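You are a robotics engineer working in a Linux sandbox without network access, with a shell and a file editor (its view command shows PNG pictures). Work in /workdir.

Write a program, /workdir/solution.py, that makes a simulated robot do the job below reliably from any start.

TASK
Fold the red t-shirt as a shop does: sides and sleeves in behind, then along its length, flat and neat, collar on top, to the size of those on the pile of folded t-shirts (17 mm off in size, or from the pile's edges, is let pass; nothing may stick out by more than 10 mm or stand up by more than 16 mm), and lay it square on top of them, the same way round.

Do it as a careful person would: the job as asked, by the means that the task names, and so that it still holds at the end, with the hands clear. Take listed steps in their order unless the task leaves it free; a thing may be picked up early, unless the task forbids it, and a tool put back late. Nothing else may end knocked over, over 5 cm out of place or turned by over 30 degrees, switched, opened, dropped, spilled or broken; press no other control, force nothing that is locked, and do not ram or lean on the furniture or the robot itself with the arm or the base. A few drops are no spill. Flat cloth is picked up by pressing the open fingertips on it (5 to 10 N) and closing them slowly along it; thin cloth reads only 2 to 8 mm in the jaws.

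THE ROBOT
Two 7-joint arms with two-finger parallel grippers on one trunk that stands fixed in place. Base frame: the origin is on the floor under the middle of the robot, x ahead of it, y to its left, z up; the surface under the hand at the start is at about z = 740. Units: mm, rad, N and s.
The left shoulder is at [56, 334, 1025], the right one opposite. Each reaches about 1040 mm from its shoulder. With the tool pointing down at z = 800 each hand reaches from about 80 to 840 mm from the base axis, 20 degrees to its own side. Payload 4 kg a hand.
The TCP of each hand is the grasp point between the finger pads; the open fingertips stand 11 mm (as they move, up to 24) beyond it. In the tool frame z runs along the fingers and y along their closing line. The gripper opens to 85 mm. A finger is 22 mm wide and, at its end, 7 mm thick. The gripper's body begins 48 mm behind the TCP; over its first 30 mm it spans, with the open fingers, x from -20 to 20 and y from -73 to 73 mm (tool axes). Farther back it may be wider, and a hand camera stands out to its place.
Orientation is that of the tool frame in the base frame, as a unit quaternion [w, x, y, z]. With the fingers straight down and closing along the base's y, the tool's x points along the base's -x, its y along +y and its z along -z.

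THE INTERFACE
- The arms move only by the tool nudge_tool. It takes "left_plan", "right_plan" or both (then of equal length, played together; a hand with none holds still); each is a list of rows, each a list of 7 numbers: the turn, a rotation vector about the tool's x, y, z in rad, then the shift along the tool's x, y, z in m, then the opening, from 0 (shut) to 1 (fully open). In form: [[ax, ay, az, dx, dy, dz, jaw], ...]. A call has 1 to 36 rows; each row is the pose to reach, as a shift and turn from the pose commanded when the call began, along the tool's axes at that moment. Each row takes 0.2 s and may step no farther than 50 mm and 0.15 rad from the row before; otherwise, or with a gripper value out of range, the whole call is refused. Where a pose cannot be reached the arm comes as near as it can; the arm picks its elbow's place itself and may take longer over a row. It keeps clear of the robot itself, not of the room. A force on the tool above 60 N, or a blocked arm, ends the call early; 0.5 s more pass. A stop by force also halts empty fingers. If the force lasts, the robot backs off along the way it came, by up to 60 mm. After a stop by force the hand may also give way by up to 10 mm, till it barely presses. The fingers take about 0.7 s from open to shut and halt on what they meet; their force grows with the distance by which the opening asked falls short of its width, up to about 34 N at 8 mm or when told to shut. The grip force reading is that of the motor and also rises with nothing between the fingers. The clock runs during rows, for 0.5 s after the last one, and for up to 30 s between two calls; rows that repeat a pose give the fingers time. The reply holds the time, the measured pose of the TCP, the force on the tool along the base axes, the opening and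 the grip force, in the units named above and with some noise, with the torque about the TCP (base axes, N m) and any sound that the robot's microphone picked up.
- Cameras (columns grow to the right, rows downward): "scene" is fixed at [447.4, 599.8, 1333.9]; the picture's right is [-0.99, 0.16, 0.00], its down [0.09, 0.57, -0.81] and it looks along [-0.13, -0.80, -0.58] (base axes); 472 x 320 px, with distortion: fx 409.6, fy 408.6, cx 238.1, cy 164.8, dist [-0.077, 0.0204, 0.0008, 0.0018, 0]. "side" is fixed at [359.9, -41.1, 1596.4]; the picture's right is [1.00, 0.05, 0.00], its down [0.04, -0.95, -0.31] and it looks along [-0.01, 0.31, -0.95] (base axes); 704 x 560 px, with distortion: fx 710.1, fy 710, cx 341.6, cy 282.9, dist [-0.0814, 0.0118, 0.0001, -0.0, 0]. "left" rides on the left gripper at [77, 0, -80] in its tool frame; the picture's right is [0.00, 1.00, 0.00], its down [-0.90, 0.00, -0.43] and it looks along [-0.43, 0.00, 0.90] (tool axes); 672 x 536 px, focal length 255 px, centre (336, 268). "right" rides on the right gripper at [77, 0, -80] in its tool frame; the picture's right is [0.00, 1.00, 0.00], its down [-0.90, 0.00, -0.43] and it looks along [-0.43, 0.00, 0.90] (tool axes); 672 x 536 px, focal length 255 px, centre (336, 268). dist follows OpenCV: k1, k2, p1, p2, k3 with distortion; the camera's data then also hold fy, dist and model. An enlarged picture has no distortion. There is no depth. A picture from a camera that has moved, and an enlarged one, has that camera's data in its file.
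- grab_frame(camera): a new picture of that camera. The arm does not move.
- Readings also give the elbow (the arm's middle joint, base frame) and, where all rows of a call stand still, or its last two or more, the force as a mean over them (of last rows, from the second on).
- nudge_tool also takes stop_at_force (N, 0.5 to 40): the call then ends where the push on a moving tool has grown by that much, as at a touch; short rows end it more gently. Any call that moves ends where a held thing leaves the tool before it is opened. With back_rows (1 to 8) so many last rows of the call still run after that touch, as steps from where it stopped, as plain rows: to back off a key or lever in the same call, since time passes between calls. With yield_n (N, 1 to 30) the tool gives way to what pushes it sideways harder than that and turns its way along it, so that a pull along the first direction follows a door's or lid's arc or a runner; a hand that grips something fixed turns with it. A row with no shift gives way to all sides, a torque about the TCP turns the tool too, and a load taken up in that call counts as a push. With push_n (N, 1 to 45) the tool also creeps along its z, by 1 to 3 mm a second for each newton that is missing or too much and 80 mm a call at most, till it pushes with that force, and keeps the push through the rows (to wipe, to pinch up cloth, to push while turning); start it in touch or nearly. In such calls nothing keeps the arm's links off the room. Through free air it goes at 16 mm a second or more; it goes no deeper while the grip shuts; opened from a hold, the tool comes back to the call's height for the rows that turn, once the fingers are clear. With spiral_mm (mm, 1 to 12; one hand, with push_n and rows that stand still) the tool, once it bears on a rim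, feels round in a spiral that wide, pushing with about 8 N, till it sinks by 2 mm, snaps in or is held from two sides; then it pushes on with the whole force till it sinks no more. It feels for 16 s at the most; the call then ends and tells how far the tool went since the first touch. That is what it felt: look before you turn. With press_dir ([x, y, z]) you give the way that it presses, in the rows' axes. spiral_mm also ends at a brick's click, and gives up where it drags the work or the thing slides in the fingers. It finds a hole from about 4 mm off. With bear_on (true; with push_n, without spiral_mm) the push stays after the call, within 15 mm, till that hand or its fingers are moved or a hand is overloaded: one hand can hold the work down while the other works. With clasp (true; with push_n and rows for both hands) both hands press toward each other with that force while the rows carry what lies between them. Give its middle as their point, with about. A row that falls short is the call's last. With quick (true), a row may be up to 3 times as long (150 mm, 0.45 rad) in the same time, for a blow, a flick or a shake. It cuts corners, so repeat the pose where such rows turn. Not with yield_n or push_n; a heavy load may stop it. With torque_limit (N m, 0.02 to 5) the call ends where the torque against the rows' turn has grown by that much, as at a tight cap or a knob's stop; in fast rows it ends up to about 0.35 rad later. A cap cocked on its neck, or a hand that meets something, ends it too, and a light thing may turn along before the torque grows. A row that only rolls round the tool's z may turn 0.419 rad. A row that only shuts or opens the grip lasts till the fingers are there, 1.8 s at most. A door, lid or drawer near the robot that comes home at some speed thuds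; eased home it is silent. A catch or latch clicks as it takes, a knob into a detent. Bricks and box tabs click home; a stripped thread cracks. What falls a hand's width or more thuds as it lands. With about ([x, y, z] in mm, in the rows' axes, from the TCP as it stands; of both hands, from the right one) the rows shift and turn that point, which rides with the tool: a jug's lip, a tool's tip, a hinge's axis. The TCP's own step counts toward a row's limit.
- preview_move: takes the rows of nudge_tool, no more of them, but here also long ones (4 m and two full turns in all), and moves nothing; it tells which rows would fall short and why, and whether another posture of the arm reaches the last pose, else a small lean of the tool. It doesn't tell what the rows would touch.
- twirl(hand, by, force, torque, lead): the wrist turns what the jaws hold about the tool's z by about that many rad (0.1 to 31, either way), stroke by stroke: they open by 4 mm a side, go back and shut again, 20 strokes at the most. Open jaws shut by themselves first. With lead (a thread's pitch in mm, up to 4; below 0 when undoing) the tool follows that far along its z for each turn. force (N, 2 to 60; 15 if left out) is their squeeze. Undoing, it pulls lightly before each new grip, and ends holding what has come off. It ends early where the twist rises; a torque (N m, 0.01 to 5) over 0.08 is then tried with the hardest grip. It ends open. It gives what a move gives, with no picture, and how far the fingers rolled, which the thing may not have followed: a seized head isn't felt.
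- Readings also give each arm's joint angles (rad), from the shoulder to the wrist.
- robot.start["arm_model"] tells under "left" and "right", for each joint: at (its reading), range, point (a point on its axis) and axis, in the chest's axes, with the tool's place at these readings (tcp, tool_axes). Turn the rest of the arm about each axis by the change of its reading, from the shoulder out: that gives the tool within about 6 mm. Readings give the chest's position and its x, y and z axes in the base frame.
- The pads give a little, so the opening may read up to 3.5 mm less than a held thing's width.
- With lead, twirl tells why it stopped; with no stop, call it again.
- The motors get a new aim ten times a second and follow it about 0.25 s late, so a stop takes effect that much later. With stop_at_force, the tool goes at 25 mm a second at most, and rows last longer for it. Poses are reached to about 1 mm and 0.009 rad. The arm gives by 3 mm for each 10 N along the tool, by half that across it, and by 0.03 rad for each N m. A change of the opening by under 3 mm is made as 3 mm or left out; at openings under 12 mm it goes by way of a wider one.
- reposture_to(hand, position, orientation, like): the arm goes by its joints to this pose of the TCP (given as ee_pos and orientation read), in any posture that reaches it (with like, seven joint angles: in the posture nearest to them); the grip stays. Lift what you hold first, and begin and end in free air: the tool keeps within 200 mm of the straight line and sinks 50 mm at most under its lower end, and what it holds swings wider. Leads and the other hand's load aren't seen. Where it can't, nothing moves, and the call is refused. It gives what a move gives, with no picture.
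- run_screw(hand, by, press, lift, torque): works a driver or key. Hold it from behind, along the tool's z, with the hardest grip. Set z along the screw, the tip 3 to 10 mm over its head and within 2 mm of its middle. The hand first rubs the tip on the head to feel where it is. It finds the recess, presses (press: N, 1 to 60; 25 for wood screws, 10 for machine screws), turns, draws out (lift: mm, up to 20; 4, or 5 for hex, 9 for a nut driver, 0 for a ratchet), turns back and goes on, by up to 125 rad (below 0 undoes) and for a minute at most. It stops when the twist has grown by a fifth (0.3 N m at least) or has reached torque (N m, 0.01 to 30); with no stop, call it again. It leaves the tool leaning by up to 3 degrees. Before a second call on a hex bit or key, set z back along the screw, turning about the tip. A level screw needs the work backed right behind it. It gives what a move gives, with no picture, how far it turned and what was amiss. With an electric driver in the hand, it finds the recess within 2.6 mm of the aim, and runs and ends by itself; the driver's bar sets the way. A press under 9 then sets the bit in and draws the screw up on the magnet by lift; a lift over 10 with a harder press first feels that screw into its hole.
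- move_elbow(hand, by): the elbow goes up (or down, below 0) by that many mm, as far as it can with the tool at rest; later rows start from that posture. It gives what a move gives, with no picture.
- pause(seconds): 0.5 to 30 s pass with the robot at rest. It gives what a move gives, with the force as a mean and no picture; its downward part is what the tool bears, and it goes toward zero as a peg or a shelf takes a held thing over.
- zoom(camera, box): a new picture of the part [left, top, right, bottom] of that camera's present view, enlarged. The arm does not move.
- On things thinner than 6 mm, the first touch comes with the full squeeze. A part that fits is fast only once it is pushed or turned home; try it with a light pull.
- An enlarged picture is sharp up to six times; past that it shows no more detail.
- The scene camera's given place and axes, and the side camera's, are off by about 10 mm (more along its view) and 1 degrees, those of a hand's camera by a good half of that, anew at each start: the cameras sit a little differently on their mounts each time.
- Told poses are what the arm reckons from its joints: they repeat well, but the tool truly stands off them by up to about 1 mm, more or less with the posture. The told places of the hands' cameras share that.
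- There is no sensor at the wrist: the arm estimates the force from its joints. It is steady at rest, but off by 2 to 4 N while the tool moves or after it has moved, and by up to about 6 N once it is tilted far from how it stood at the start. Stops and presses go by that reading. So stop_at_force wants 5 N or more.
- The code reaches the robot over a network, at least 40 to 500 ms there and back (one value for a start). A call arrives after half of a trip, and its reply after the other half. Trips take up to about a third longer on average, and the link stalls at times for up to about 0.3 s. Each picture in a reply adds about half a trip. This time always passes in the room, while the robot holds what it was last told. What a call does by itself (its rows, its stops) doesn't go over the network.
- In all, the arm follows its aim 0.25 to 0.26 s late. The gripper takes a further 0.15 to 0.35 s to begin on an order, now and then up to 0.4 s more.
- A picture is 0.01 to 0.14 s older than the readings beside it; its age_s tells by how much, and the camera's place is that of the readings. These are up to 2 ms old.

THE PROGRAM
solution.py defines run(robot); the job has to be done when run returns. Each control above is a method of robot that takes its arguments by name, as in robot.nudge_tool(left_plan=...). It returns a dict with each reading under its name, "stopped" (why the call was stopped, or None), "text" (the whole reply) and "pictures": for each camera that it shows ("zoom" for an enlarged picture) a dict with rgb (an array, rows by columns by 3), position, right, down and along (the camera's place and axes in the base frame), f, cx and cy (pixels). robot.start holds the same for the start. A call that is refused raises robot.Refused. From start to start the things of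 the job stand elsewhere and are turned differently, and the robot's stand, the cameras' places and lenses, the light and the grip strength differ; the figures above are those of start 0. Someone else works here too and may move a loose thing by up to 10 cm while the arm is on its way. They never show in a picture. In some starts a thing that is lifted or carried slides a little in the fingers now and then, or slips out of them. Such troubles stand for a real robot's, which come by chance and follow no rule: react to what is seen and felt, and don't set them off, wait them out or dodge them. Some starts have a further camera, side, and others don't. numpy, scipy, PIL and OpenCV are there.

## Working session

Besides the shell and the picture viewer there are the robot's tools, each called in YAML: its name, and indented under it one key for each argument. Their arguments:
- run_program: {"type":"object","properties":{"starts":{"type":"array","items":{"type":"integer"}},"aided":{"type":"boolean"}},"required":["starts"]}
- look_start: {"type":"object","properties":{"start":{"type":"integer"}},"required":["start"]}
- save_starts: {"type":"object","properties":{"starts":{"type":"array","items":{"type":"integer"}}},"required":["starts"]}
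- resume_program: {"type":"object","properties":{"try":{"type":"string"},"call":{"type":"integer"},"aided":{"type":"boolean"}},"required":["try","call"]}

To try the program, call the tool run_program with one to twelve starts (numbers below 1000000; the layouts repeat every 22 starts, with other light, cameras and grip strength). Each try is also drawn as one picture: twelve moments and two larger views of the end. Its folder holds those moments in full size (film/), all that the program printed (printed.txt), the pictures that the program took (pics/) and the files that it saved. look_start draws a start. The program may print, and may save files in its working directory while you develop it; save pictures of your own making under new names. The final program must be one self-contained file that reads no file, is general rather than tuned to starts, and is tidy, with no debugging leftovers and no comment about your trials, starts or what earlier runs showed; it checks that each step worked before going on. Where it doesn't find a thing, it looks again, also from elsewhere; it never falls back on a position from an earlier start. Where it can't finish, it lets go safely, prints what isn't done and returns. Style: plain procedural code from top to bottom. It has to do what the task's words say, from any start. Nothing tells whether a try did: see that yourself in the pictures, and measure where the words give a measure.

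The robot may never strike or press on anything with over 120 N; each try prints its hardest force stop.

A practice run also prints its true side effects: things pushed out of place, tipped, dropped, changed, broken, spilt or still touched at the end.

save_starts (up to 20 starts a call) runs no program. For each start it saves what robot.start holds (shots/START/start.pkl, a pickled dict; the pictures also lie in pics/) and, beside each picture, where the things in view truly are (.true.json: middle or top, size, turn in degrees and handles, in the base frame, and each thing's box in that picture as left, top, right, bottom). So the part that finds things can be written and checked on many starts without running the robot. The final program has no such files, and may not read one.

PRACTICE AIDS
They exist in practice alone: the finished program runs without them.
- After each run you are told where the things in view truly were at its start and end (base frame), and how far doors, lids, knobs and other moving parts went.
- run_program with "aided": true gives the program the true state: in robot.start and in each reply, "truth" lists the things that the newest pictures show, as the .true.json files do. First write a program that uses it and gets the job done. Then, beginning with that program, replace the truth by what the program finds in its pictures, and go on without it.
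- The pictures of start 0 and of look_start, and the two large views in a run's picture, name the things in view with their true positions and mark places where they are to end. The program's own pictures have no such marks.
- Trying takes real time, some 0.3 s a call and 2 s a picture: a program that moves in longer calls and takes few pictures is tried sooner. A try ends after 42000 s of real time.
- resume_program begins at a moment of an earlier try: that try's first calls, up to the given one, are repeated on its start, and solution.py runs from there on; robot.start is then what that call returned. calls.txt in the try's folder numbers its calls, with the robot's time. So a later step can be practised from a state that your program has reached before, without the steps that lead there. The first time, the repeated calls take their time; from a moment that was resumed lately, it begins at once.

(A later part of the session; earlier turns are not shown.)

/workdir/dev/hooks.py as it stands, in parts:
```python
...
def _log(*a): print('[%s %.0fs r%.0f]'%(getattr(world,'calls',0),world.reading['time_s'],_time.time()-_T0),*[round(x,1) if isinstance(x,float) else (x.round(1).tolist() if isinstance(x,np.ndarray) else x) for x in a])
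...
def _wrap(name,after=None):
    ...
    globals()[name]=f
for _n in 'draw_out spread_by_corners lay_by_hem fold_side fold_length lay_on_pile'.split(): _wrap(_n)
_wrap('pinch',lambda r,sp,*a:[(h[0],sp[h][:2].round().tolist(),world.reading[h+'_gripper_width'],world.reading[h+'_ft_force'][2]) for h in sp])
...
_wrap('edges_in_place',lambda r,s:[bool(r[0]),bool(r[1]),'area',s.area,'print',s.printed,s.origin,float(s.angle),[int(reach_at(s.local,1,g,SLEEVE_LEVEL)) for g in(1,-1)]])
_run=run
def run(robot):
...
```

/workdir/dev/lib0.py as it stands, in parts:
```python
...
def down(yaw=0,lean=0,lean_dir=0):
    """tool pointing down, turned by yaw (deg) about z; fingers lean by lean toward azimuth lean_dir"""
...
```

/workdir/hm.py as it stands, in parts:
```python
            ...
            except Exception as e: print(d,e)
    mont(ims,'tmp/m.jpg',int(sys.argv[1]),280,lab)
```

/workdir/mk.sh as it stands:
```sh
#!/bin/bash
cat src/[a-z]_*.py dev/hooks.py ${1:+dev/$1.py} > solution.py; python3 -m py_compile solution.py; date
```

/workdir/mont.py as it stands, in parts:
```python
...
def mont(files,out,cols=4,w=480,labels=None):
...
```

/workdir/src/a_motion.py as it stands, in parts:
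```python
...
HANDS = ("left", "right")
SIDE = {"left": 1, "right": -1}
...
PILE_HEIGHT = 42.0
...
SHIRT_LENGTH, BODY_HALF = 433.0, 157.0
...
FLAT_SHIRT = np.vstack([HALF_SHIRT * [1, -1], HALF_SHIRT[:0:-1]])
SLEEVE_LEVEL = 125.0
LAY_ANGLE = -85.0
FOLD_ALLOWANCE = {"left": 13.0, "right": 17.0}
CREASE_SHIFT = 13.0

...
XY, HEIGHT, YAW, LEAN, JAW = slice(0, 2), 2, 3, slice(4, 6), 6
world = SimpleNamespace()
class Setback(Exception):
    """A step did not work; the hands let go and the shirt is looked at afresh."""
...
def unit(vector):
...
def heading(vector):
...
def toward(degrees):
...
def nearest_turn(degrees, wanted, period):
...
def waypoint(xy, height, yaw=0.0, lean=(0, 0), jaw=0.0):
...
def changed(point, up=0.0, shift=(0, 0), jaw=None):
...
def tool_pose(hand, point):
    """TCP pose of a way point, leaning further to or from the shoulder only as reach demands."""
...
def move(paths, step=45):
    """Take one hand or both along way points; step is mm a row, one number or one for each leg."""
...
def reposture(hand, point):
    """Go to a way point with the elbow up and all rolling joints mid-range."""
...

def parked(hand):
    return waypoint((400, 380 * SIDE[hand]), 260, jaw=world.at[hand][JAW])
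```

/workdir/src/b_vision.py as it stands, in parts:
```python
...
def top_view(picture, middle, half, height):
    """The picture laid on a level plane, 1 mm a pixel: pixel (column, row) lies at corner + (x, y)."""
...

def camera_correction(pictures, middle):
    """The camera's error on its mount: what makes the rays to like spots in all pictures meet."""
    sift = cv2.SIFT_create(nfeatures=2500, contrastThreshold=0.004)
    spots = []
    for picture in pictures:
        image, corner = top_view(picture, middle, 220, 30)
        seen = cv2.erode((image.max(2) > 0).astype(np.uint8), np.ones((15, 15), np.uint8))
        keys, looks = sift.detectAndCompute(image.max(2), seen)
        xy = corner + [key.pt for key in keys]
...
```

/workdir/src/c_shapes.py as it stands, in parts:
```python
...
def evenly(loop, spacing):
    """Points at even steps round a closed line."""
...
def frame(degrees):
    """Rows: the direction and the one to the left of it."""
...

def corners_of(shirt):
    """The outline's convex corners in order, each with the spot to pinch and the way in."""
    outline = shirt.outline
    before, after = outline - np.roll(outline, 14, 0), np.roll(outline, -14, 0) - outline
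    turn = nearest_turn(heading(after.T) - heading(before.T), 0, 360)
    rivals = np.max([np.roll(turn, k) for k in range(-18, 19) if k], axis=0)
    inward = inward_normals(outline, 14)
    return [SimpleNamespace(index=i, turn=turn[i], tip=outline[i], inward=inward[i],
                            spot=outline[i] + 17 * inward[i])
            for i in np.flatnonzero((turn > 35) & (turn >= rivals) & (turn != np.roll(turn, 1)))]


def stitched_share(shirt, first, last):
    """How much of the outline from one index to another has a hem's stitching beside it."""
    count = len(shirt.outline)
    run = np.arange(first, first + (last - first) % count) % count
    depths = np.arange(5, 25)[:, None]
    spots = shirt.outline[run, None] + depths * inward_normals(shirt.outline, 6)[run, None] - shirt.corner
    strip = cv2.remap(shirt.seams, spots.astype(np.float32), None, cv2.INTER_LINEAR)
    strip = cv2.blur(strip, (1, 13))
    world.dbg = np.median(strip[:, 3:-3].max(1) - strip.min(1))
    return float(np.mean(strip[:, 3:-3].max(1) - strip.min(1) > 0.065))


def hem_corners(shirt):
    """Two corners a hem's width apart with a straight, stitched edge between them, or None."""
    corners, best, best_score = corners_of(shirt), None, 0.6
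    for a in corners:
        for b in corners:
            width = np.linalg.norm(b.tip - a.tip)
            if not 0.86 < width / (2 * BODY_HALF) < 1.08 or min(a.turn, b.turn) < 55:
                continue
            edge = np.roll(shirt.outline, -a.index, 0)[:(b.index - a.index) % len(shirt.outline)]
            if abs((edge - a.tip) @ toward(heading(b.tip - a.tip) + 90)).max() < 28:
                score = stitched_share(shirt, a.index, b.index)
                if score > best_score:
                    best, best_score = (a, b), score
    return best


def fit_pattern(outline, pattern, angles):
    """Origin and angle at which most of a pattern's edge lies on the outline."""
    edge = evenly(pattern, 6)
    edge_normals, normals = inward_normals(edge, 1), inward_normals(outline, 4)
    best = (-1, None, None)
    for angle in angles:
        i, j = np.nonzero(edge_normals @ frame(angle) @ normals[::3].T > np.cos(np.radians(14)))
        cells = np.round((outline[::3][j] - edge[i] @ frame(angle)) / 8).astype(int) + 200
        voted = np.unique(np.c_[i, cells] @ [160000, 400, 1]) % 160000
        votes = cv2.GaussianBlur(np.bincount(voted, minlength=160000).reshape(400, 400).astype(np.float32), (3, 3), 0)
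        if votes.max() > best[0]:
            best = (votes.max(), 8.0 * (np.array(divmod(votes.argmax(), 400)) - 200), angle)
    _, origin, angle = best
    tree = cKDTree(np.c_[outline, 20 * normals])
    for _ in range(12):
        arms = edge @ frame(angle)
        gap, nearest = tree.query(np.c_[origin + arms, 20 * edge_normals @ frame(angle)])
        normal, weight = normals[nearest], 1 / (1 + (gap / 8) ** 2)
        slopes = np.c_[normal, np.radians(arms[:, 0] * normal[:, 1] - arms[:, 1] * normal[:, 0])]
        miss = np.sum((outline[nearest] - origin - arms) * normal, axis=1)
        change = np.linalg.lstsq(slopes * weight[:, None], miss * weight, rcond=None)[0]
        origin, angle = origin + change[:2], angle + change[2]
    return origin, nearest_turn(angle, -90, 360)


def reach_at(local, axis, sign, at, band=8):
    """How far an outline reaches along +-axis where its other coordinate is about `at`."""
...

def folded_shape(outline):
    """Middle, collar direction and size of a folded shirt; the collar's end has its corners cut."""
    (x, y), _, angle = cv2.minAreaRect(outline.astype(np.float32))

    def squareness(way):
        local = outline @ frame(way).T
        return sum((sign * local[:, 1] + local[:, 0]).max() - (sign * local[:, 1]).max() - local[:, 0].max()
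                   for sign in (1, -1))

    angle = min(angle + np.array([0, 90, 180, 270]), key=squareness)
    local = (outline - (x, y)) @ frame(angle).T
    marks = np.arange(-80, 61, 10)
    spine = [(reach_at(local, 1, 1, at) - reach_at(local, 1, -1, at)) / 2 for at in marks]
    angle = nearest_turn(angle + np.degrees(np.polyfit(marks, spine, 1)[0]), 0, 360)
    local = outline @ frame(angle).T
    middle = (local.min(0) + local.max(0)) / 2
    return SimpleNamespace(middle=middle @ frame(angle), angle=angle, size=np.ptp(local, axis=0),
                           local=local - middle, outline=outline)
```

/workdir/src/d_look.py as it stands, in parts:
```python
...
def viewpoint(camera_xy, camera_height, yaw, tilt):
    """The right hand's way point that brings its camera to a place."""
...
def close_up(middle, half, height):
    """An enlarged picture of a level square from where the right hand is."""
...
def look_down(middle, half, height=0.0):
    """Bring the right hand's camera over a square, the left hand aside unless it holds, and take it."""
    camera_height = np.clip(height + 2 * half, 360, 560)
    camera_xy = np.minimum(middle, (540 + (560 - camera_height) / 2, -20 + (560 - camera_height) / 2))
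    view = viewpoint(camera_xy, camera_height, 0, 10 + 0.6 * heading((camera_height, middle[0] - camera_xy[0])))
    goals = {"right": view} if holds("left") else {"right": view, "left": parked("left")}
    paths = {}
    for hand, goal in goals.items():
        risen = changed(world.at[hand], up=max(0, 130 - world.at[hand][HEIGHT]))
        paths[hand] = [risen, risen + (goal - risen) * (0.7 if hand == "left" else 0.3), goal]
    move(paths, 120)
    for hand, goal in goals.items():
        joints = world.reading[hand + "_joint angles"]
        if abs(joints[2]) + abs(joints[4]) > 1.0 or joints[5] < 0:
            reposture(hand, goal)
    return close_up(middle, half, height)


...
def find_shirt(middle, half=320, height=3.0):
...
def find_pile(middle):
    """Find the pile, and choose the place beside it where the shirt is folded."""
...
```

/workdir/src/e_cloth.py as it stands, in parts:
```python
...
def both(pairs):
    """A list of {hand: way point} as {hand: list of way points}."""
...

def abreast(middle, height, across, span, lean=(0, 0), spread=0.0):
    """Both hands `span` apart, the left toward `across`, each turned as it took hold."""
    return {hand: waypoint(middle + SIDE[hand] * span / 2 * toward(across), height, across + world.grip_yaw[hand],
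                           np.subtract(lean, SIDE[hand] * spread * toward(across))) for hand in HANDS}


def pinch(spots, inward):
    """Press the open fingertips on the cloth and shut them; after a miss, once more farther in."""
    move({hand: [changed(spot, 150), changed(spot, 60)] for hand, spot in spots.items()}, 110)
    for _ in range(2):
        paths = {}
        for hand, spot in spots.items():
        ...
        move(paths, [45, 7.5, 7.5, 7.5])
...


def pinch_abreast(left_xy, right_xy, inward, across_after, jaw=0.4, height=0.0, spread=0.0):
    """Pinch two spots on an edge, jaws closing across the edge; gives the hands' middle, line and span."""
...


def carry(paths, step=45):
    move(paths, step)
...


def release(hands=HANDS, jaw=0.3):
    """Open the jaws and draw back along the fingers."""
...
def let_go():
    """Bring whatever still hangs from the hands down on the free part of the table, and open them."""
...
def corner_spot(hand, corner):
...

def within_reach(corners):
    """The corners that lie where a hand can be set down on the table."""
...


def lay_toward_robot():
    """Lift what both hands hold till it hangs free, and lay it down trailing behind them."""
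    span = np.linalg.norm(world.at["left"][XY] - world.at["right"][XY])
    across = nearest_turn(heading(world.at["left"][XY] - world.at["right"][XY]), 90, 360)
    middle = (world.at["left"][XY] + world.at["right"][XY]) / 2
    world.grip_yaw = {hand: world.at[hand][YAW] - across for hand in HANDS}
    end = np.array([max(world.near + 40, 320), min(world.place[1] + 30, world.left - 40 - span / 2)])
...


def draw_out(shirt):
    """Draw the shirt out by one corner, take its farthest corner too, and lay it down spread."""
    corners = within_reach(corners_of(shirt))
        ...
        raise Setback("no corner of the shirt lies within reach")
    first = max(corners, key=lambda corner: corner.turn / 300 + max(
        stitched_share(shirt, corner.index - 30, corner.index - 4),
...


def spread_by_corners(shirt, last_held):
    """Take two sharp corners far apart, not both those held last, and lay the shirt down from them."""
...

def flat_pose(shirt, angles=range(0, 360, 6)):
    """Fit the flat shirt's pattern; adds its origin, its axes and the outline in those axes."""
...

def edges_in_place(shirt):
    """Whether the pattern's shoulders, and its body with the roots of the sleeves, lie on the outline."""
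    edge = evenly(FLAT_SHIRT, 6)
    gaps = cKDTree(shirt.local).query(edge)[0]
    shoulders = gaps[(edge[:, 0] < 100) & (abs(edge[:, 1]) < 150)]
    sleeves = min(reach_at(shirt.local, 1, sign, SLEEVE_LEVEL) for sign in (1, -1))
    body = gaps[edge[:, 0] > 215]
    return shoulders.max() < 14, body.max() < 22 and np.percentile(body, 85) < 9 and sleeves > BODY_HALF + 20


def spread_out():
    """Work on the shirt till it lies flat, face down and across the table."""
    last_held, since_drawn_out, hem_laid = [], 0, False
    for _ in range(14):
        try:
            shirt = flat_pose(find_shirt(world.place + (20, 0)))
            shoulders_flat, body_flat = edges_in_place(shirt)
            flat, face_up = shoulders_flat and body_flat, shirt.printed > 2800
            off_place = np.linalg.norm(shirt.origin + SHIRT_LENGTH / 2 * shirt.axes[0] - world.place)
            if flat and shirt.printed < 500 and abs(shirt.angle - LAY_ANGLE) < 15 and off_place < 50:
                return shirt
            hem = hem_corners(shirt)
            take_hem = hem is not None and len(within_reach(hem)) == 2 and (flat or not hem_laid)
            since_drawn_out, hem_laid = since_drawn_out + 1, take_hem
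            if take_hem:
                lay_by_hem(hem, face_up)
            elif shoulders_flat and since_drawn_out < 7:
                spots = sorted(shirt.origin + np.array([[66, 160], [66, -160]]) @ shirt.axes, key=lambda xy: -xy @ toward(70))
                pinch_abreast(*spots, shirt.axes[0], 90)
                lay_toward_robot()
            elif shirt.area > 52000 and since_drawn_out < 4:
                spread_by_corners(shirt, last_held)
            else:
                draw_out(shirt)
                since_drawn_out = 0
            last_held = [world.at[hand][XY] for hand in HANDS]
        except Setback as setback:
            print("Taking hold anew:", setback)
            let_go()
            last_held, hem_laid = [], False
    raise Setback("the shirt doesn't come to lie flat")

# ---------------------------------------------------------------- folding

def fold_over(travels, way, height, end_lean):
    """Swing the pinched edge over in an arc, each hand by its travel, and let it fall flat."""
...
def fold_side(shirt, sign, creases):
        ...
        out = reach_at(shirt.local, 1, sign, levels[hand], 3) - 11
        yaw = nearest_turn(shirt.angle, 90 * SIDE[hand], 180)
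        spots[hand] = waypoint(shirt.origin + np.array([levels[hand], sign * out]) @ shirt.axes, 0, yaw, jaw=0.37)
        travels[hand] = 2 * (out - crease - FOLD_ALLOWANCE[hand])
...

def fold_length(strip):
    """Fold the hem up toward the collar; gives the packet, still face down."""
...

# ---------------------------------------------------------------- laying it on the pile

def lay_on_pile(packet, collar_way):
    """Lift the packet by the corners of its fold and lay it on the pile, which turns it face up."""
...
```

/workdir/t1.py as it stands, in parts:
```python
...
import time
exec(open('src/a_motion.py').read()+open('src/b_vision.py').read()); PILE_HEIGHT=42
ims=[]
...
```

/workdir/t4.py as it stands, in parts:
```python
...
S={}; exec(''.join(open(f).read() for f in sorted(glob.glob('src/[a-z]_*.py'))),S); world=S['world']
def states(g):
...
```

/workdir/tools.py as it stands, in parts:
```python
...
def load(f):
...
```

```bash
cd /workdir && cp -r src tmp/src_022 && python3 - <<'E'
import re
def sub(f,a,b,c=1):
    s=open(f).read(); assert a in s,(f,a); open(f,'w').write(s.replace(a,b,c))
def cut(f,a,b,new):
    s=open(f).read(); i=s.index(a); j=s.index(b,i) if b else len(s); open(f,'w').write(s[:i]+new+s[j:])
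open('ed.py','w').write('''def sub(f,a,b,c=1):
    s=open(f).read(); assert a in s,(f,a); open(f,'w').write(s.replace(a,b,c))
def cut(f,a,b,new):
    s=open(f).read(); i=s.index(a); j=s.index(b,i) if b else len(s); open(f,'w').write(s[:i]+new+s[j:])
A,B,C,D,E,F,G=('src/'+n for n in ('a_motion.py','b_vision.py','c_shapes.py','d_look.py','e_cloth.py','f_fold.py','g_pile.py'))
H='dev/hooks.py'
''')
C='src/c_shapes.py'
cut(C,'def hem_corners','def fit_pattern','''def stitched_edge(shirt, corners, shortest, longest):
    """The two corners with the plainest straight, stitched edge of such a length between them, or None."""
    best, best_share = None, 0.55
    for a in corners:
        for b in corners:
            if not shortest < np.linalg.norm(b.tip - a.tip) < longest or min(a.turn, b.turn) < 50:
                continue
            edge = np.roll(shirt.outline, -a.index, 0)[:(b.index - a.index) % len(shirt.outline)]
            if abs((edge - a.tip) @ toward(heading(b.tip - a.tip) + 90)).max() < 0.09 * longest:
                share = stitched_share(shirt, a.index, b.index)
                if share > best_share:
                    best, best_share = (a, b), share
    return best


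''')
cut(C,'def folded_shape',None,'''def folded_shape(outline, collar_near=None):
    """Middle, collar direction and size of a folded shirt; the fold's end is the straight one."""
    (x, y), sides, angle = cv2.minAreaRect(outline.astype(np.float32))

    def unevenness(way):
        local = (outline - (x, y)) @ frame(way).T
        return np.ptp([reach_at(local, 0, 1, at, 3) + reach_at(local, 0, 1, -at, 3) for at in range(0, 76, 5)])

    if collar_near is None:
        collar_near = max(angle + 90 * (sides[1] > sides[0]) + np.array([0, 180]), key=unevenness)
    angle = nearest_turn(angle, collar_near, 90)
    local = (outline - (x, y)) @ frame(angle).T
    marks = np.arange(-80, 71, 10)
    spine = [(reach_at(local, 1, 1, at) - reach_at(local, 1, -1, at)) / 2 for at in marks]
    angle = nearest_turn(angle + np.degrees(np.polyfit(marks, spine, 1)[0]), 0, 360)
    local = outline @ frame(angle).T
    middle = (local.min(0) + local.max(0)) / 2
    return SimpleNamespace(middle=middle @ frame(angle), angle=angle, axes=frame(angle),
                           size=np.ptp(local, axis=0), local=local - middle, outline=outline)


''')
sub(C,"    world.dbg = np.median(strip[:, 3:-3].max(1) - strip.min(1))\n","")
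sub('src/b_vision.py','def camera_correction','''def relief(pictures, middle, half, base):
    """Heights over a base from two views, 1 mm a pixel and 0 where the views don't agree."""
    heights, likeness = np.arange(0, 60, 2.0), []
    for height in heights:
        weaves = []
        for picture in pictures:
            image, corner = top_view(picture, middle, half, base + height)
            shade = np.log(image[..., 0].astype(np.float32) + 8)
            weave = cv2.GaussianBlur(shade, (0, 0), 0.7) - cv2.GaussianBlur(shade, (0, 0), 3)
            weaves.append(weave / np.sqrt(cv2.GaussianBlur(weave ** 2, (0, 0), 4) + 1e-6))
        likeness.append(cv2.GaussianBlur(weaves[0] * weaves[1], (0, 0), 6))
    sure = np.max(likeness, axis=0) - np.median(likeness, axis=0) > 0.4
    return cv2.medianBlur((heights[np.argmax(likeness, axis=0)] * sure).astype(np.uint8), 9), corner


def camera_correction''')
D='src/d_look.py'
cut(D,'    for hand, goal in goals.items():\n        joints','    return close_up','''    for hand, goal in goals.items():
        untwist(hand, goal)
''')
sub('src/a_motion.py','def parked(hand):','''def untwist(hand, point):
    """Bring an arm whose elbow has wandered back to its working posture, if there is a way."""
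    joints = world.reading[hand + "_joint angles"]
    if abs(joints[2]) + abs(joints[4]) < 1.0 and joints[5] > 0:
        return
    for via in (point, parked(hand)):
        try:
            reposture(hand, via)
        except world.robot.Refused:
            world.log("refused", hand, joints)
            continue
        move({hand: point}, 120)
        return


def parked(hand):''')
E='src/e_cloth.py'
s=open(E).read(); i=s.index('# ---------------------------------------------------------------- folding'); j=s.index('# ---------------------------------------------------------------- laying it')
open(E,'w').write(s[:i]); open('src/f_fold.py','w').write(s[i:j]); open('src/g_pile.py','w').write(s[j:])
cut(E,'def pinch_abreast','def carry','''def pinch_edge(left_xy, right_xy, inward, spread=0.0):
    """Pinch two spots on one edge, the jaws closing across that edge."""
    middle, across, span = pair_of(left_xy, right_xy)
    world.grip_yaw = {hand: nearest_turn(0, -30 * SIDE[hand] - (across + LAY_ANGLE + 90) / 2, 180) for hand in HANDS}
    spots = abreast(middle, 0, across, span, spread=spread)
    pinch({hand: changed(spot, jaw=0.4) for hand, spot in spots.items()}, dict.fromkeys(HANDS, inward))


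def pinch_sides(left_xy, right_xy, height=0.0, spread=0.0, pitch=0.0):
    """Pinch two opposite edges, the jaws closing along the line between the hands."""
    middle, across, span = pair_of(left_xy, right_xy)
    world.grip_yaw = dict.fromkeys(HANDS, -90)
    spots = abreast(middle, height, across, span, spread=spread, pitch=pitch)
    pinch({hand: changed(spot, jaw=0.45) for hand, spot in spots.items()},
          {hand: -SIDE[hand] * toward(across) for hand in HANDS})


''')
cut(E,'def abreast','def pinch(','''def pair_of(left_xy, right_xy):
    """Two spots as their middle, the direction from the right one to the left one, and their distance."""
    return ((left_xy + right_xy) / 2, nearest_turn(heading(left_xy - right_xy), 90, 360),
            np.linalg.norm(left_xy - right_xy))


def held_pair():
    return pair_of(world.at["left"][XY], world.at["right"][XY])


def abreast(middle, height, across, span, lean=(0, 0), spread=0.0, pitch=0.0):
    """Both hands `span` apart, the left toward `across`, each turned as it took hold.

    Their fingers slant toward each other by `spread`, and the left one's also ahead by `pitch`."""
    slant = {"left": pitch * toward(across - 90) - spread * toward(across), "right": spread * toward(across)}
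    return {hand: waypoint(middle + SIDE[hand] * span / 2 * toward(across), height,
                           across + world.grip_yaw[hand], lean + slant[hand]) for hand in HANDS}


''')
cut(E,'''    span = np.linalg.norm(world.at["left"][XY]''','    world.grip_yaw = {hand: world.at','    middle, across, span = held_pair()\n')
sub(E,'''    first = max(corners, key=lambda corner: corner.turn / 300 + max(''','''    cuff = stitched_edge(shirt, corners, 35, 115)
    first = max(cuff or corners, key=lambda corner: np.linalg.norm(corner.tip - shirt.outline.mean(0)) / 300 + max(''')
sub(E,'"""Draw the shirt out by one corner, take','"""Draw the shirt out by a cuff or another corner, take')
cut(E,'def spread_by_corners','def flat_pose','''def spread_by_tip(shirt, last_held):
    """Take the corner that hung lowest and the farther of those held last, and lay the shirt down anew."""
    corners = within_reach(corners_of(shirt))
    tip = max(corners, key=lambda corner: corner.tip[0] + 0.5 * min(corner.turn, 90))
    held = max(last_held, key=lambda xy: np.linalg.norm(xy - tip.tip))
    other = min(corners, key=lambda corner: np.linalg.norm(corner.tip - held))
    if np.linalg.norm(tip.spot - other.spot) < 220:
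        raise Setback("no two corners lie far enough apart")
    taken = dict(zip(HANDS, sorted((tip, other), key=lambda corner: -corner.spot @ toward(80))))
    pinch({hand: corner_spot(hand, taken[hand]) for hand in HANDS}, {hand: taken[hand].inward for hand in HANDS})
    lay_toward_robot()


def lay_across(way, hanging, spread=0.0):
    """Lift what both hands hold till it hangs free, and lay it across the table, the hands leading that way."""
    middle, across, span = held_pair()
    final = LAY_ANGLE + 90
    end = world.place + (hanging - SHIRT_LENGTH / 2) * way
    start, turning = end - (hanging + 45) * way, np.array([500, world.place[1]])
    path = [abreast(middle + 40 * unit(turning - middle), 160, across, span)]
    path += [abreast(turning, hanging + 45, angle, span)
             for angle in np.linspace(across, final, 2 + int(abs(across - final) / 20))]
    path += [abreast(start, hanging + above, final, span + 6, spread=spread) for above in (40, 35, 30, 25, 20)]
    path += [abreast(end - 45 * way, 30, final, span + 6, -15 * way, spread),
             abreast(end, 8, final, span + 6, -20 * way, spread / 2)]
    carry(both(path))
    release(jaw=0.35)


def lay_by_hem(hem):
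    """Hang the shirt up by the two corners of its hem, which opens the shoulders."""
    along, inward = frame(heading(hem[1].tip - hem[0].tip))
    spots = [hem[1].tip + 13 * inward - 15 * along, hem[0].tip + 13 * inward + 15 * along]
    pinch_edge(*sorted(spots, key=lambda xy: -xy @ toward(65)), inward)
    lay_across(toward(LAY_ANGLE), SHIRT_LENGTH - 18)


def lay_by_shoulders(shirt):
    """Hang the open shirt up by the tops of its sleeves, which smooths sleeves and hem."""
    spots = [shirt.origin + np.array([12 - reach_at(shirt.local, 0, -1, out, 3), out]) @ shirt.axes
             for out in (BODY_HALF, -BODY_HALF)]
    pinch_edge(*sorted(spots, key=lambda xy: -xy @ toward(65)), shirt.axes[0])
    lay_across(-toward(LAY_ANGLE), SHIRT_LENGTH - 66, -25 * (world.variant == 2))


def turn_over(shirt):
    """Hang the open shirt up by its hem and turn it round before laying it down."""
    spots = [shirt.origin + np.array([reach_at(shirt.local, 0, 1, 0.9 * out) - 20, out]) @ shirt.axes
             for out in (14 - BODY_HALF, BODY_HALF - 14)]
    pinch_sides(*sorted(spots, key=lambda xy: -xy @ toward(130)))
    lay_across(toward(LAY_ANGLE), SHIRT_LENGTH - 18)


''')
cut(E,'def edges_in_place',None,'''def edges_in_place(shirt):
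    """Whether the shirt lies open, and whether it lies flat: with all its edges on the pattern's."""
    edge = evenly(FLAT_SHIRT, 6)
    gaps = cKDTree(shirt.local).query(edge)[0]
    shoulders, body = gaps[(edge[:, 0] < 100) & (abs(edge[:, 1]) < 150)], gaps[edge[:, 0] > 215]
    sleeves = min(reach_at(shirt.local, 1, sign, SLEEVE_LEVEL) for sign in (1, -1))
    return (shoulders.max() < 30 and np.median(body) < 20,
            shoulders.max() < 14 and body.max() < 22 and np.percentile(body, 85) < 9 and sleeves > BODY_HALF + 20)


def spread_out():
    """Work on the shirt till it lies flat, face down and across the table."""
    last_held, tips_taken, hem_taken = None, 0, False
    for _ in range(20):
        try:
            shirt = flat_pose(find_shirt(world.place + (20, 0)))
            lies_open, lies_flat = edges_in_place(shirt)
            off_place = np.linalg.norm(shirt.origin + SHIRT_LENGTH / 2 * shirt.axes[0] - world.place)
            hem = stitched_edge(shirt, within_reach(corners_of(shirt)), 1.84 * BODY_HALF, 2.16 * BODY_HALF)
            held, last_held, just_by_hem, hem_taken = last_held, None, hem_taken, False
            if lies_open and shirt.printed > 1500:
                turn_over(shirt)
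                hem_taken = True
            elif lies_flat and not (just_by_hem and world.variant) and abs(shirt.angle - LAY_ANGLE) < 15 and off_place < 50:
                return shirt
            elif lies_open:
                lay_by_shoulders(shirt)
            elif hem and not just_by_hem:
                lay_by_hem(hem)
                hem_taken = True
            elif held and tips_taken < 2 and shirt.area > 70000:
                spread_by_tip(shirt, held)
                last_held, tips_taken = [world.at[hand][XY] for hand in HANDS], tips_taken + 1
            else:
                draw_out(shirt)
                last_held, tips_taken = [world.at[hand][XY] for hand in HANDS], 0
        except Setback as setback:
            print("Taking hold anew:", setback)
            let_go()
    raise Setback("the shirt doesn't come to lie flat")


''')
F='src/f_fold.py'
sub(F,'''        yaw = nearest_turn(shirt.angle, 90 * SIDE[hand], 180)
''','''        yaw = nearest_turn(shirt.angle, -90 * SIDE[hand], 180)
''')
cut(F,'def fold_length',None,'''def find_packet(middle, collar_near, base=0.0):
    shirt = find_shirt(middle, 180, base + 9)
    packet = folded_shape(shirt.outline, collar_near)
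    packet.printed = shirt.printed
    return packet


def pat(spots, yaw, base):
    """Press the folded shirt down with the right hand's fingertips at each of these spots."""
    path = []
    for xy in spots:
        low = waypoint(xy, base + 9, yaw, jaw=0.3)
        path += [changed(low, 42), low, low, changed(low, 42)]
    move({"right": changed(path[0], 60)}, 120)
    move({"right": path})


def fold_length(strip):
    """Fold the shoulders over onto the hem, so that the collar lies on top; gives the packet."""
    collar, hem = strip.local[:, 0].min(), strip.local[:, 0].max()
    edges = [sign * (reach_at(strip.local, 1, sign, collar + 45) - 17) for sign in (1, -1)]
    pinch_edge(*(strip.origin + np.array([collar + 33, edge]) @ strip.axes for edge in edges), strip.axes[0], 6)
    fold_over(dict.fromkeys(HANDS, 2 * world.pile.size[0] - LENGTH_ALLOWANCE), strip.axes[0], 20, 25)
    packet = find_packet(strip.origin + (hem - 90) * strip.axes[0], heading(strip.axes[0]))
    if abs(packet.size - world.pile.size).max() > 35:
        raise Setback("the folded shirt hasn't the pile's size")
    pat(packet.middle + [[18 - packet.size[0] / 2, out] for out in (68, -68, 23, -23)] @ packet.axes, packet.angle + 90, 0)
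    return find_packet(packet.middle, packet.angle)


''')
sub('src/a_motion.py','CREASE_SHIFT = 13.0','LENGTH_ALLOWANCE = 80.0')
G='src/g_pile.py'
cut(G,'def lay_on_pile','def run','''def carry_packet(packet, base):
    """Take the packet by the middles of its sides, where it stays flat, and set it square on the pile."""
    pile, spread = world.pile, 15
    edges = np.array([sign * (reach_at(packet.local, 1, sign, 0, 12) - 12) for sign in (1, -1)])
    middle, across, span = pair_of(*(packet.middle + np.outer(edges, packet.axes[1])))
    end, final, _ = pair_of(*(pile.middle + np.outer(edges, pile.axes[1])))
    left_end = waypoint(end + span / 2 * pile.axes[1], PILE_HEIGHT + 8, pile.angle, -spread * pile.axes[1])
    along = tool_pose("left", left_end)[1].apply([0, 0, 1])
    pitch = np.degrees(np.arcsin(along[:2] @ pile.axes[0]))
    world.log("pitch", pitch, along)
    pinch_sides(*(packet.middle + np.outer(edges, packet.axes[1])), base - 1, spread, pitch)
    above = PILE_HEIGHT + 85
    path = [abreast(middle + (end - middle) * share, above, across + (final - across) * share, span,
                    spread=spread, pitch=pitch) for share in np.linspace(0, 1, 2 + int(abs(final - across) / 12))]
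    path += [abreast(end, PILE_HEIGHT + 7, final, span, spread=spread, pitch=pitch)]
    carry(both(path), [30] * (len(path) - 1) + [12])
    release(jaw=0.35)


def lay_on_pile(packet):
    find_pile(world.pile.middle)
    pile = world.pile
    carry_packet(packet, 0)
    packet = find_packet(pile.middle, pile.angle, PILE_HEIGHT)
    grid = [[ahead, out * (-1) ** row] for row, ahead in enumerate((0, 40, 75, -45, -90)) for out in (-62, 0, 62)]
    pat(packet.middle + grid @ packet.axes, packet.angle, PILE_HEIGHT)
    find_packet(pile.middle, pile.angle, PILE_HEIGHT)
    for offset in (70, -70):
        move({"right": viewpoint(pile.middle + (-40, offset), 330, 0, 15)}, 120)
        close_up(pile.middle, 160, 60)


def lies_square():
    return True


''')
H='dev/hooks.py'
sub(H,"'draw_out spread_by_corners lay_by_hem fold_side fold_length lay_on_pile'","'draw_out spread_by_tip lay_by_hem lay_by_shoulders turn_over fold_length lay_on_pile'")
sub(H,"_run=run",'''_PILES=%s
def _fp(r,*a):
    o=[r.middle,float(r.angle),r.size,'w',[int(reach_at(r.local,1,1,t)+reach_at(r.local,1,-1,t)) for t in(-95,0,80)]]
    if len(a)>2 and a[2]:
        P=_PILES[world.layout]; l=(r.outline-P[:2])@frame(P[2]).T; o+=['vs true pile',l.min(0),l.max(0),float(r.angle-P[2])]
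    return o
_wrap('find_packet',_fp)
def _sv(r):
    world.layout=int(np.argmin(np.linalg.norm(np.array(_PILES)[:,:2]-world.pile.middle,axis=1))); world.variant=world.layout%%3
    P=_PILES[world.layout]; return ['layout',world.layout,'variant',world.variant,'err',world.pile.middle-P[:2],float(world.pile.angle-P[2])]
_wrap('survey',_sv)
_pinch=pinch
def pinch(spots,inward):
    try: _pinch(spots,inward)
    except Setback: _log('  pinch failed',{h:s.round().tolist() for h,s in spots.items()}); raise
_run=run'''%list(__import__('json').load(open('dev/piles.json')).values()))
E
./mk.sh; cat > t5.py <<'E'
from t4 import *
ims=[];lab=[]
for n,s in states(sys.argv[1]):
    if s.area>112000: continue
    cs=S['within_reach'](S['corners_of'](s)); im=s.image[...,::-1].copy(); P=lambda p:tuple((p-s.corner).astype(int).tolist())
    for c in cs: cv2.circle(im,P(c.tip),5,(255,255,255),-1)
    for e,col in((S['stitched_edge'](s,cs,35,115),(0,255,0)),(S['stitched_edge'](s,cs,289,339),(255,0,0))):
        if e: cv2.line(im,P(e[0].tip),P(e[1].tip),col,7)
    ims.append(im.swapaxes(0,1)[::-1,::-1][120:].copy()); lab.append(n)
mont(ims,'tmp/m.jpg',9,190,lab)
E
python3 t5.py '022_*'
```

```text
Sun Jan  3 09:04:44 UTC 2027
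```

View /workdir/tmp/m.jpg

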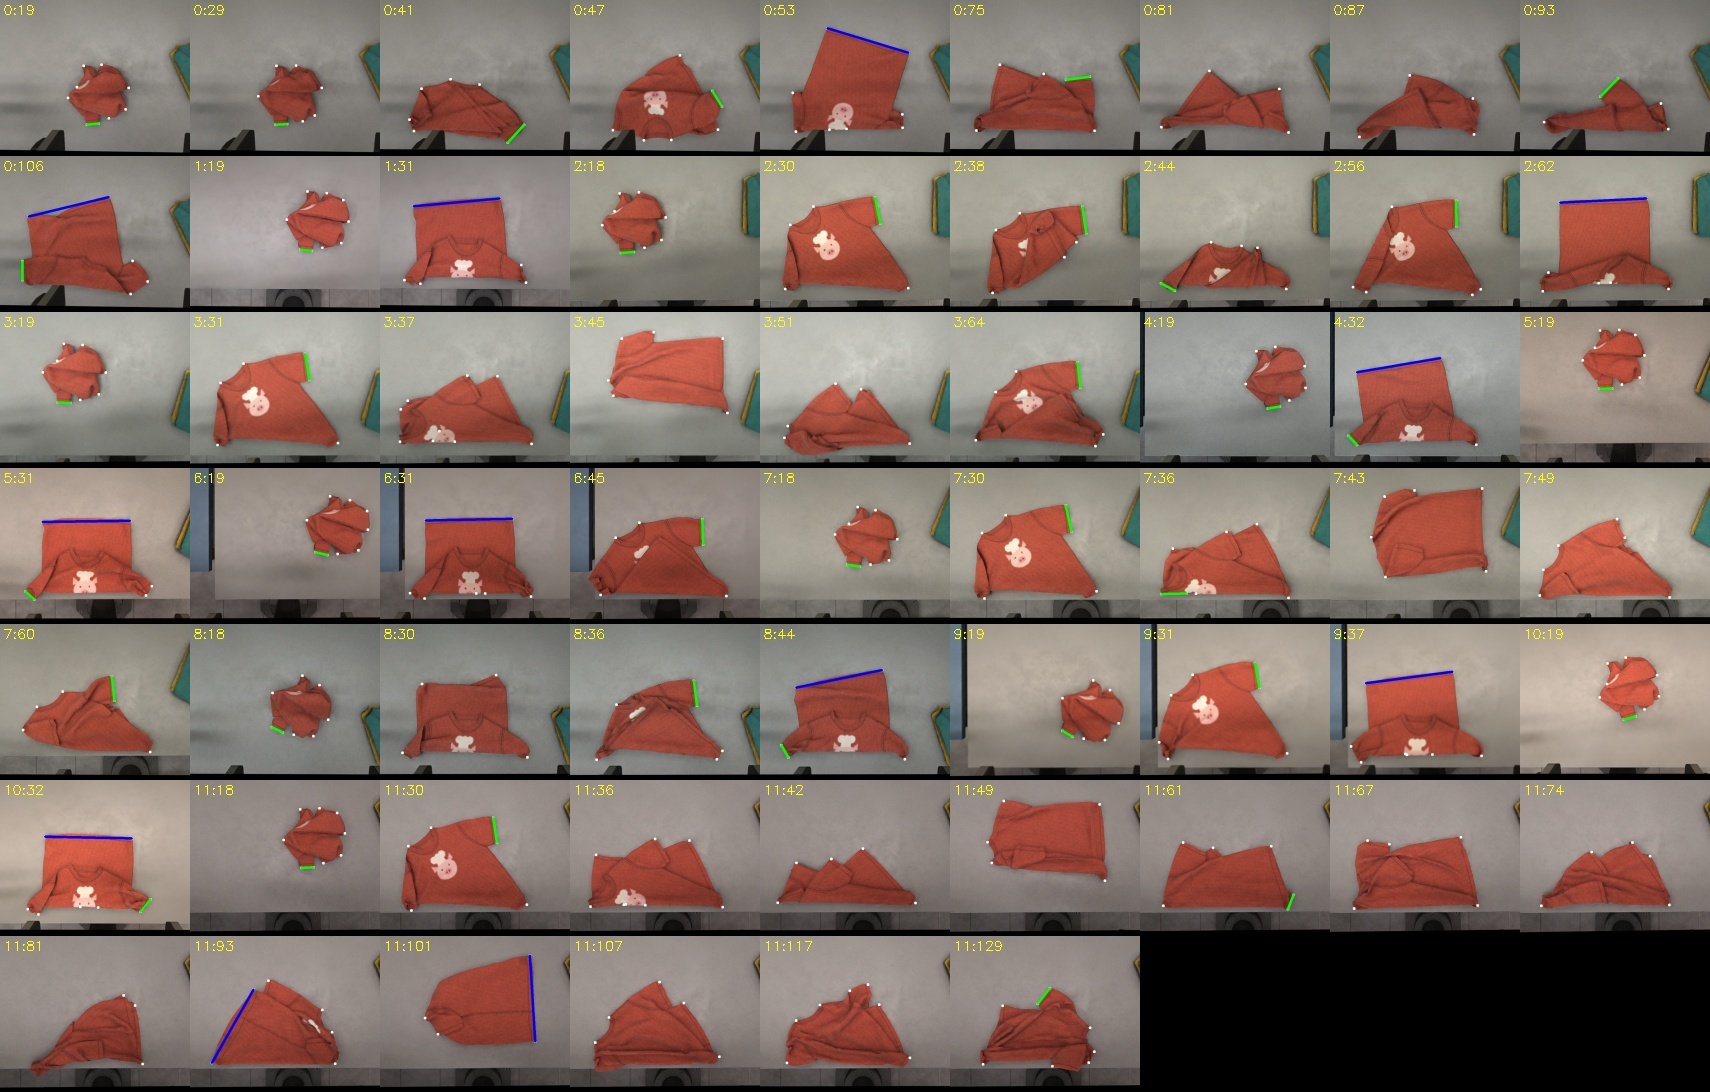

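run_program:
  starts: [10,11,12,13,14,15,16,17,18,19,20,21]
  aided: true

```text
start 10: the program ran to its end; ended at 214 s after 74 calls; force stops 0; side effects: none; picture: runs/029_start10/film.png
truly, at the start (base frame, mm): red t-shirt middle [552.0, -36.0, 762.0], its own corners (two of the hem, then the upper outer ends) [[507.0, -63.0, 745.0], [520.0, -48.0, 742.0], [609.0, -73.0, 741.0], [442.0, 1.0, 741.0]], the middle of its top edge [577.0, 24.0, 742.0], 23% lying open; folded teal t-shirt middle [449.0, -464.0, 771.0], turned -89.0 degrees; folded yellow t-shirt middle [459.0, -460.0, 750.0], turned -91.0 degrees
truly, at the end (base frame, mm): red t-shirt middle [545.0, -85.0, 754.0], its own corners (two of the hem, then the upper outer ends) [[585.0, -168.0, 756.0], [520.0, -194.0, 755.0], [501.0, -62.0, 749.0], [537.0, -84.0, 764.0]], the middle of its top edge [531.0, -186.0, 750.0], 27% lying open; folded teal t-shirt middle [449.0, -464.0, 771.0], turned -89.0 degrees

start 11: the program ran to its end; ended at 140 s after 54 calls; force stops 0; side effects: none; picture: runs/029_start11/film.png
truly, at the start (base frame, mm): red t-shirt middle [625.0, -95.0, 762.0], its own corners (two of the hem, then the upper outer ends) [[574.0, -109.0, 745.0], [592.0, -97.0, 742.0], [670.0, -146.0, 741.0], [529.0, -30.0, 741.0]], the middle of its top edge [666.0, -44.0, 742.0], 23% lying open; folded teal t-shirt middle [676.0, -420.0, 771.0], turned -68.0 degrees; folded yellow t-shirt middle [684.0, -412.0, 750.0], turned -71.0 degrees
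truly, at the end (base frame, mm): red t-shirt middle [586.0, 15.0, 756.0], its own corners (two of the hem, then the upper outer ends) [[738.0, -57.0, 743.0], [440.0, -91.0, 746.0], [370.0, 7.0, 761.0], [798.0, 45.0, 758.0]], the middle of its top edge [582.0, 58.0, 760.0], 35% lying open

start 12: the program ran to its end; ended at 219 s after 75 calls; force stops 0; side effects: none; picture: runs/029_start12/film.png
truly, at the start (base frame, mm): red t-shirt middle [518.0, -172.0, 762.0], its own corners (two of the hem, then the upper outer ends) [[467.0, -166.0, 745.0], [487.0, -162.0, 742.0], [540.0, -237.0, 741.0], [456.0, -75.0, 741.0]], the middle of its top edge [576.0, -141.0, 742.0], 23% lying open; folded teal t-shirt middle [465.0, -430.0, 771.0], turned -58.0 degrees; folded yellow t-shirt middle [470.0, -425.0, 750.0], turned -60.0 degrees
truly, at the end (base frame, mm): red t-shirt middle [528.0, -96.0, 753.0], its own corners (two of the hem, then the upper outer ends) [[569.0, -190.0, 753.0], [485.0, -194.0, 748.0], [502.0, -111.0, 749.0], [517.0, -108.0, 763.0]], the middle of its top edge [548.0, -196.0, 743.0], 27% lying open; folded teal t-shirt middle [465.0, -430.0, 771.0], turned -58.0 degrees; folded yellow t-shirt middle [470.0, -425.0, 750.0], turned -60.0 degrees

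start 13: the program ran to its end; ended at 216 s after 75 calls; force stops 0; side effects: none; picture: runs/029_start13/film.png
truly, at the start (base frame, mm): red t-shirt middle [618.0, -124.0, 762.0], its own corners (two of the hem, then the upper outer ends) [[566.0, -124.0, 745.0], [586.0, -117.0, 742.0], [648.0, -186.0, 741.0], [545.0, -35.0, 741.0]], the middle of its top edge [672.0, -87.0, 742.0], 23% lying open; folded teal t-shirt middle [545.0, -408.0, 771.0], turned -113.0 degrees; folded yellow t-shirt middle [554.0, -404.0, 750.0], turned -116.0 degrees
truly, at the end (base frame, mm): red t-shirt middle [601.0, -94.0, 754.0], its own corners (two of the hem, then the upper outer ends) [[633.0, -186.0, 755.0], [575.0, -182.0, 755.0], [560.0, -99.0, 755.0], [573.0, -116.0, 760.0]], the middle of its top edge [579.0, -139.0, 775.0], 26% lying open; folded teal t-shirt middle [545.0, -408.0, 771.0], turned -113.0 degrees; folded yellow t-shirt middle [554.0, -404.0, 750.0], turned -116.0 degrees

start 14: the program ran to its end; ended at 726 s after 233 calls; force stops 0; side effects: none; picture: runs/029_start14/film.png
truly, at the start (base frame, mm): red t-shirt middle [494.0, -371.0, 762.0], its own corners (two of the hem, then the upper outer ends) [[442.0, -364.0, 745.0], [463.0, -360.0, 742.0], [515.0, -437.0, 741.0], [434.0, -273.0, 741.0]], the middle of its top edge [552.0, -342.0, 742.0], 23% lying open; folded teal t-shirt middle [497.0, -727.0, 771.0], turned -115.0 degrees; folded yellow t-shirt middle [506.0, -722.0, 750.0], turned -118.0 degrees
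truly, at the end (base frame, mm): red t-shirt middle [431.0, -145.0, 746.0], its own corners (two of the hem, then the upper outer ends) [[652.0, -293.0, 742.0], [642.0, 15.0, 753.0], [323.0, 80.0, 749.0], [320.0, -376.0, 749.0]], the middle of its top edge [357.0, -145.0, 743.0], 80% lying open; folded teal t-shirt middle [497.0, -727.0, 771.0], turned -115.0 degrees; folded yellow t-shirt middle [506.0, -722.0, 750.0], turned -118.0 degrees

start 15: the program ran to its end; ended at 205 s after 69 calls; force stops 0; side effects: none; picture: runs/029_start15/film.png
truly, at the start (base frame, mm): red t-shirt middle [523.0, -53.0, 762.0], its own corners (two of the hem, then the upper outer ends) [[471.0, -54.0, 745.0], [491.0, -47.0, 742.0], [554.0, -114.0, 741.0], [448.0, 35.0, 741.0]], the middle of its top edge [576.0, -15.0, 742.0], 23% lying open; folded teal t-shirt middle [611.0, -383.0, 771.0], turned -68.0 degrees; folded yellow t-shirt middle [619.0, -375.0, 750.0], turned -71.0 degrees
truly, at the end (base frame, mm): red t-shirt middle [534.0, -101.0, 753.0], its own corners (two of the hem, then the upper outer ends) [[584.0, -189.0, 751.0], [509.0, -192.0, 753.0], [475.0, -112.0, 749.0], [592.0, -99.0, 749.0]], the middle of its top edge [540.0, -182.0, 780.0], 27% lying open; folded teal t-shirt middle [611.0, -383.0, 771.0], turned -68.0 degrees; folded yellow t-shirt middle [619.0, -375.0, 750.0], turned -71.0 degrees

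start 16: the program ran to its end; ended at 137 s after 48 calls; force stops 0; side effects: none; picture: runs/029_start16/film.png
truly, at the start (base frame, mm): red t-shirt middle [627.0, -117.0, 762.0], its own corners (two of the hem, then the upper outer ends) [[577.0, -129.0, 745.0], [594.0, -118.0, 742.0], [671.0, -169.0, 741.0], [534.0, -49.0, 741.0]], the middle of its top edge [670.0, -67.0, 742.0], 23% lying open; folded teal t-shirt middle [664.0, -405.0, 771.0], turned -92.0 degrees; folded yellow t-shirt middle [674.0, -403.0, 750.0], turned -94.0 degrees
truly, at the end (base frame, mm): red t-shirt middle [587.0, 30.0, 743.0], its own corners (two of the hem, then the upper outer ends) [[759.0, -179.0, 742.0], [450.0, -210.0, 746.0], [364.0, 95.0, 750.0], [816.0, 160.0, 747.0]], the middle of its top edge [568.0, 226.0, 742.0], 99% lying open; folded yellow t-shirt middle [674.0, -403.0, 750.0], turned -94.0 degrees; folded teal t-shirt middle [664.0, -405.0, 771.0], turned -92.0 degrees

start 17: the program ran to its end; ended at 654 s after 214 calls; force stops 0; side effects: none; picture: runs/029_start17/film.png
truly, at the start (base frame, mm): red t-shirt middle [586.0, -8.0, 762.0], its own corners (two of the hem, then the upper outer ends) [[535.0, -19.0, 745.0], [553.0, -9.0, 742.0], [629.0, -61.0, 741.0], [494.0, 62.0, 741.0]], the middle of its top edge [630.0, 41.0, 742.0], 23% lying open; folded teal t-shirt middle [537.0, -431.0, 771.0], turned -97.0 degrees; folded yellow t-shirt middle [547.0, -435.0, 750.0], turned -100.0 degrees
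truly, at the end (base frame, mm): red t-shirt middle [547.0, -26.0, 746.0], its own corners (two of the hem, then the upper outer ends) [[693.0, -128.0, 757.0], [392.0, -169.0, 756.0], [310.0, 75.0, 741.0], [698.0, 76.0, 742.0]], the middle of its top edge [553.0, 170.0, 743.0], 80% lying open; folded teal t-shirt middle [537.0, -431.0, 771.0], turned -97.0 degrees; folded yellow t-shirt middle [547.0, -435.0, 750.0], turned -100.0 degrees

start 18: the program ran to its end; ended at 141 s after 54 calls; force stops 0; side effects: none; picture: runs/029_start18/film.png
truly, at the start (base frame, mm): red t-shirt middle [658.0, -118.0, 762.0], its own corners (two of the hem, then the upper outer ends) [[606.0, -125.0, 745.0], [625.0, -116.0, 742.0], [696.0, -174.0, 741.0], [571.0, -41.0, 741.0]], the middle of its top edge [705.0, -73.0, 742.0], 23% lying open; folded teal t-shirt middle [636.0, -457.0, 771.0], turned -79.0 degrees; folded yellow t-shirt middle [647.0, -445.0, 750.0], turned -82.0 degrees
truly, at the end (base frame, mm): red t-shirt middle [580.0, 30.0, 743.0], its own corners (two of the hem, then the upper outer ends) [[745.0, -189.0, 742.0], [427.0, -197.0, 742.0], [338.0, 127.0, 739.0], [815.0, 143.0, 746.0]], the middle of its top edge [577.0, 222.0, 742.0], 98% lying open; folded yellow t-shirt middle [647.0, -445.0, 750.0], turned -82.0 degrees; folded teal t-shirt middle [636.0, -457.0, 771.0], turned -79.0 degrees

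start 19: the program ran to its end; ended at 228 s after 79 calls; force stops 0; side effects: none; picture: runs/029_start19/film.png
truly, at the start (base frame, mm): red t-shirt middle [549.0, -81.0, 762.0], its own corners (two of the hem, then the upper outer ends) [[498.0, -94.0, 745.0], [516.0, -83.0, 742.0], [593.0, -132.0, 741.0], [454.0, -14.0, 741.0]], the middle of its top edge [590.0, -30.0, 742.0], 23% lying open; folded teal t-shirt middle [566.0, -488.0, 771.0], turned -83.0 degrees; folded yellow t-shirt middle [578.0, -478.0, 750.0], turned -85.0 degrees
truly, at the end (base frame, mm): red t-shirt middle [538.0, -93.0, 753.0], its own corners (two of the hem, then the upper outer ends) [[581.0, -188.0, 756.0], [514.0, -197.0, 749.0], [574.0, -118.0, 749.0], [532.0, -138.0, 748.0]], the middle of its top edge [535.0, -148.0, 773.0], 27% lying open

start 20: the program ran to its end; ended at 671 s after 220 calls; force stops 0; side effects: none; picture: runs/029_start20/film.png
truly, at the start (base frame, mm): red t-shirt middle [562.0, 15.0, 762.0], its own corners (two of the hem, then the upper outer ends) [[513.0, -2.0, 745.0], [529.0, 10.0, 742.0], [610.0, -34.0, 741.0], [463.0, 74.0, 741.0]], the middle of its top edge [600.0, 68.0, 742.0], 23% lying open; folded teal t-shirt middle [526.0, -443.0, 771.0], turned -106.0 degrees; folded yellow t-shirt middle [536.0, -443.0, 750.0], turned -108.0 degrees
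truly, at the end (base frame, mm): red t-shirt middle [516.0, 22.0, 745.0], its own corners (two of the hem, then the upper outer ends) [[706.0, -174.0, 751.0], [410.0, -200.0, 742.0], [342.0, 73.0, 748.0], [677.0, 131.0, 741.0]], the middle of its top edge [485.0, 216.0, 742.0], 91% lying open; folded teal t-shirt middle [526.0, -443.0, 771.0], turned -106.0 degrees; folded yellow t-shirt middle [536.0, -443.0, 750.0], turned -108.0 degrees

start 21: the program ran to its end; ended at 166 s after 65 calls; force stops 0; side effects: none; picture: runs/029_start21/film.png
truly, at the start (base frame, mm): red t-shirt middle [579.0, 23.0, 762.0], its own corners (two of the hem, then the upper outer ends) [[529.0, 36.0, 745.0], [549.0, 37.0, 742.0], [593.0, -44.0, 741.0], [530.0, 127.0, 741.0]], the middle of its top edge [640.0, 46.0, 742.0], 23% lying open; folded teal t-shirt middle [572.0, -369.0, 771.0], turned -81.0 degrees; folded yellow t-shirt middle [583.0, -358.0, 750.0], turned -84.0 degrees
truly, at the end (base frame, mm): red t-shirt middle [561.0, -99.0, 753.0], its own corners (two of the hem, then the upper outer ends) [[603.0, -190.0, 750.0], [537.0, -186.0, 750.0], [550.0, -118.0, 748.0], [623.0, -91.0, 749.0]], the middle of its top edge [573.0, -202.0, 744.0], 27% lying open; folded teal t-shirt middle [572.0, -369.0, 771.0], turned -81.0 degrees; folded yellow t-shirt middle [583.0, -358.0, 750.0], turned -84.0 degrees
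```

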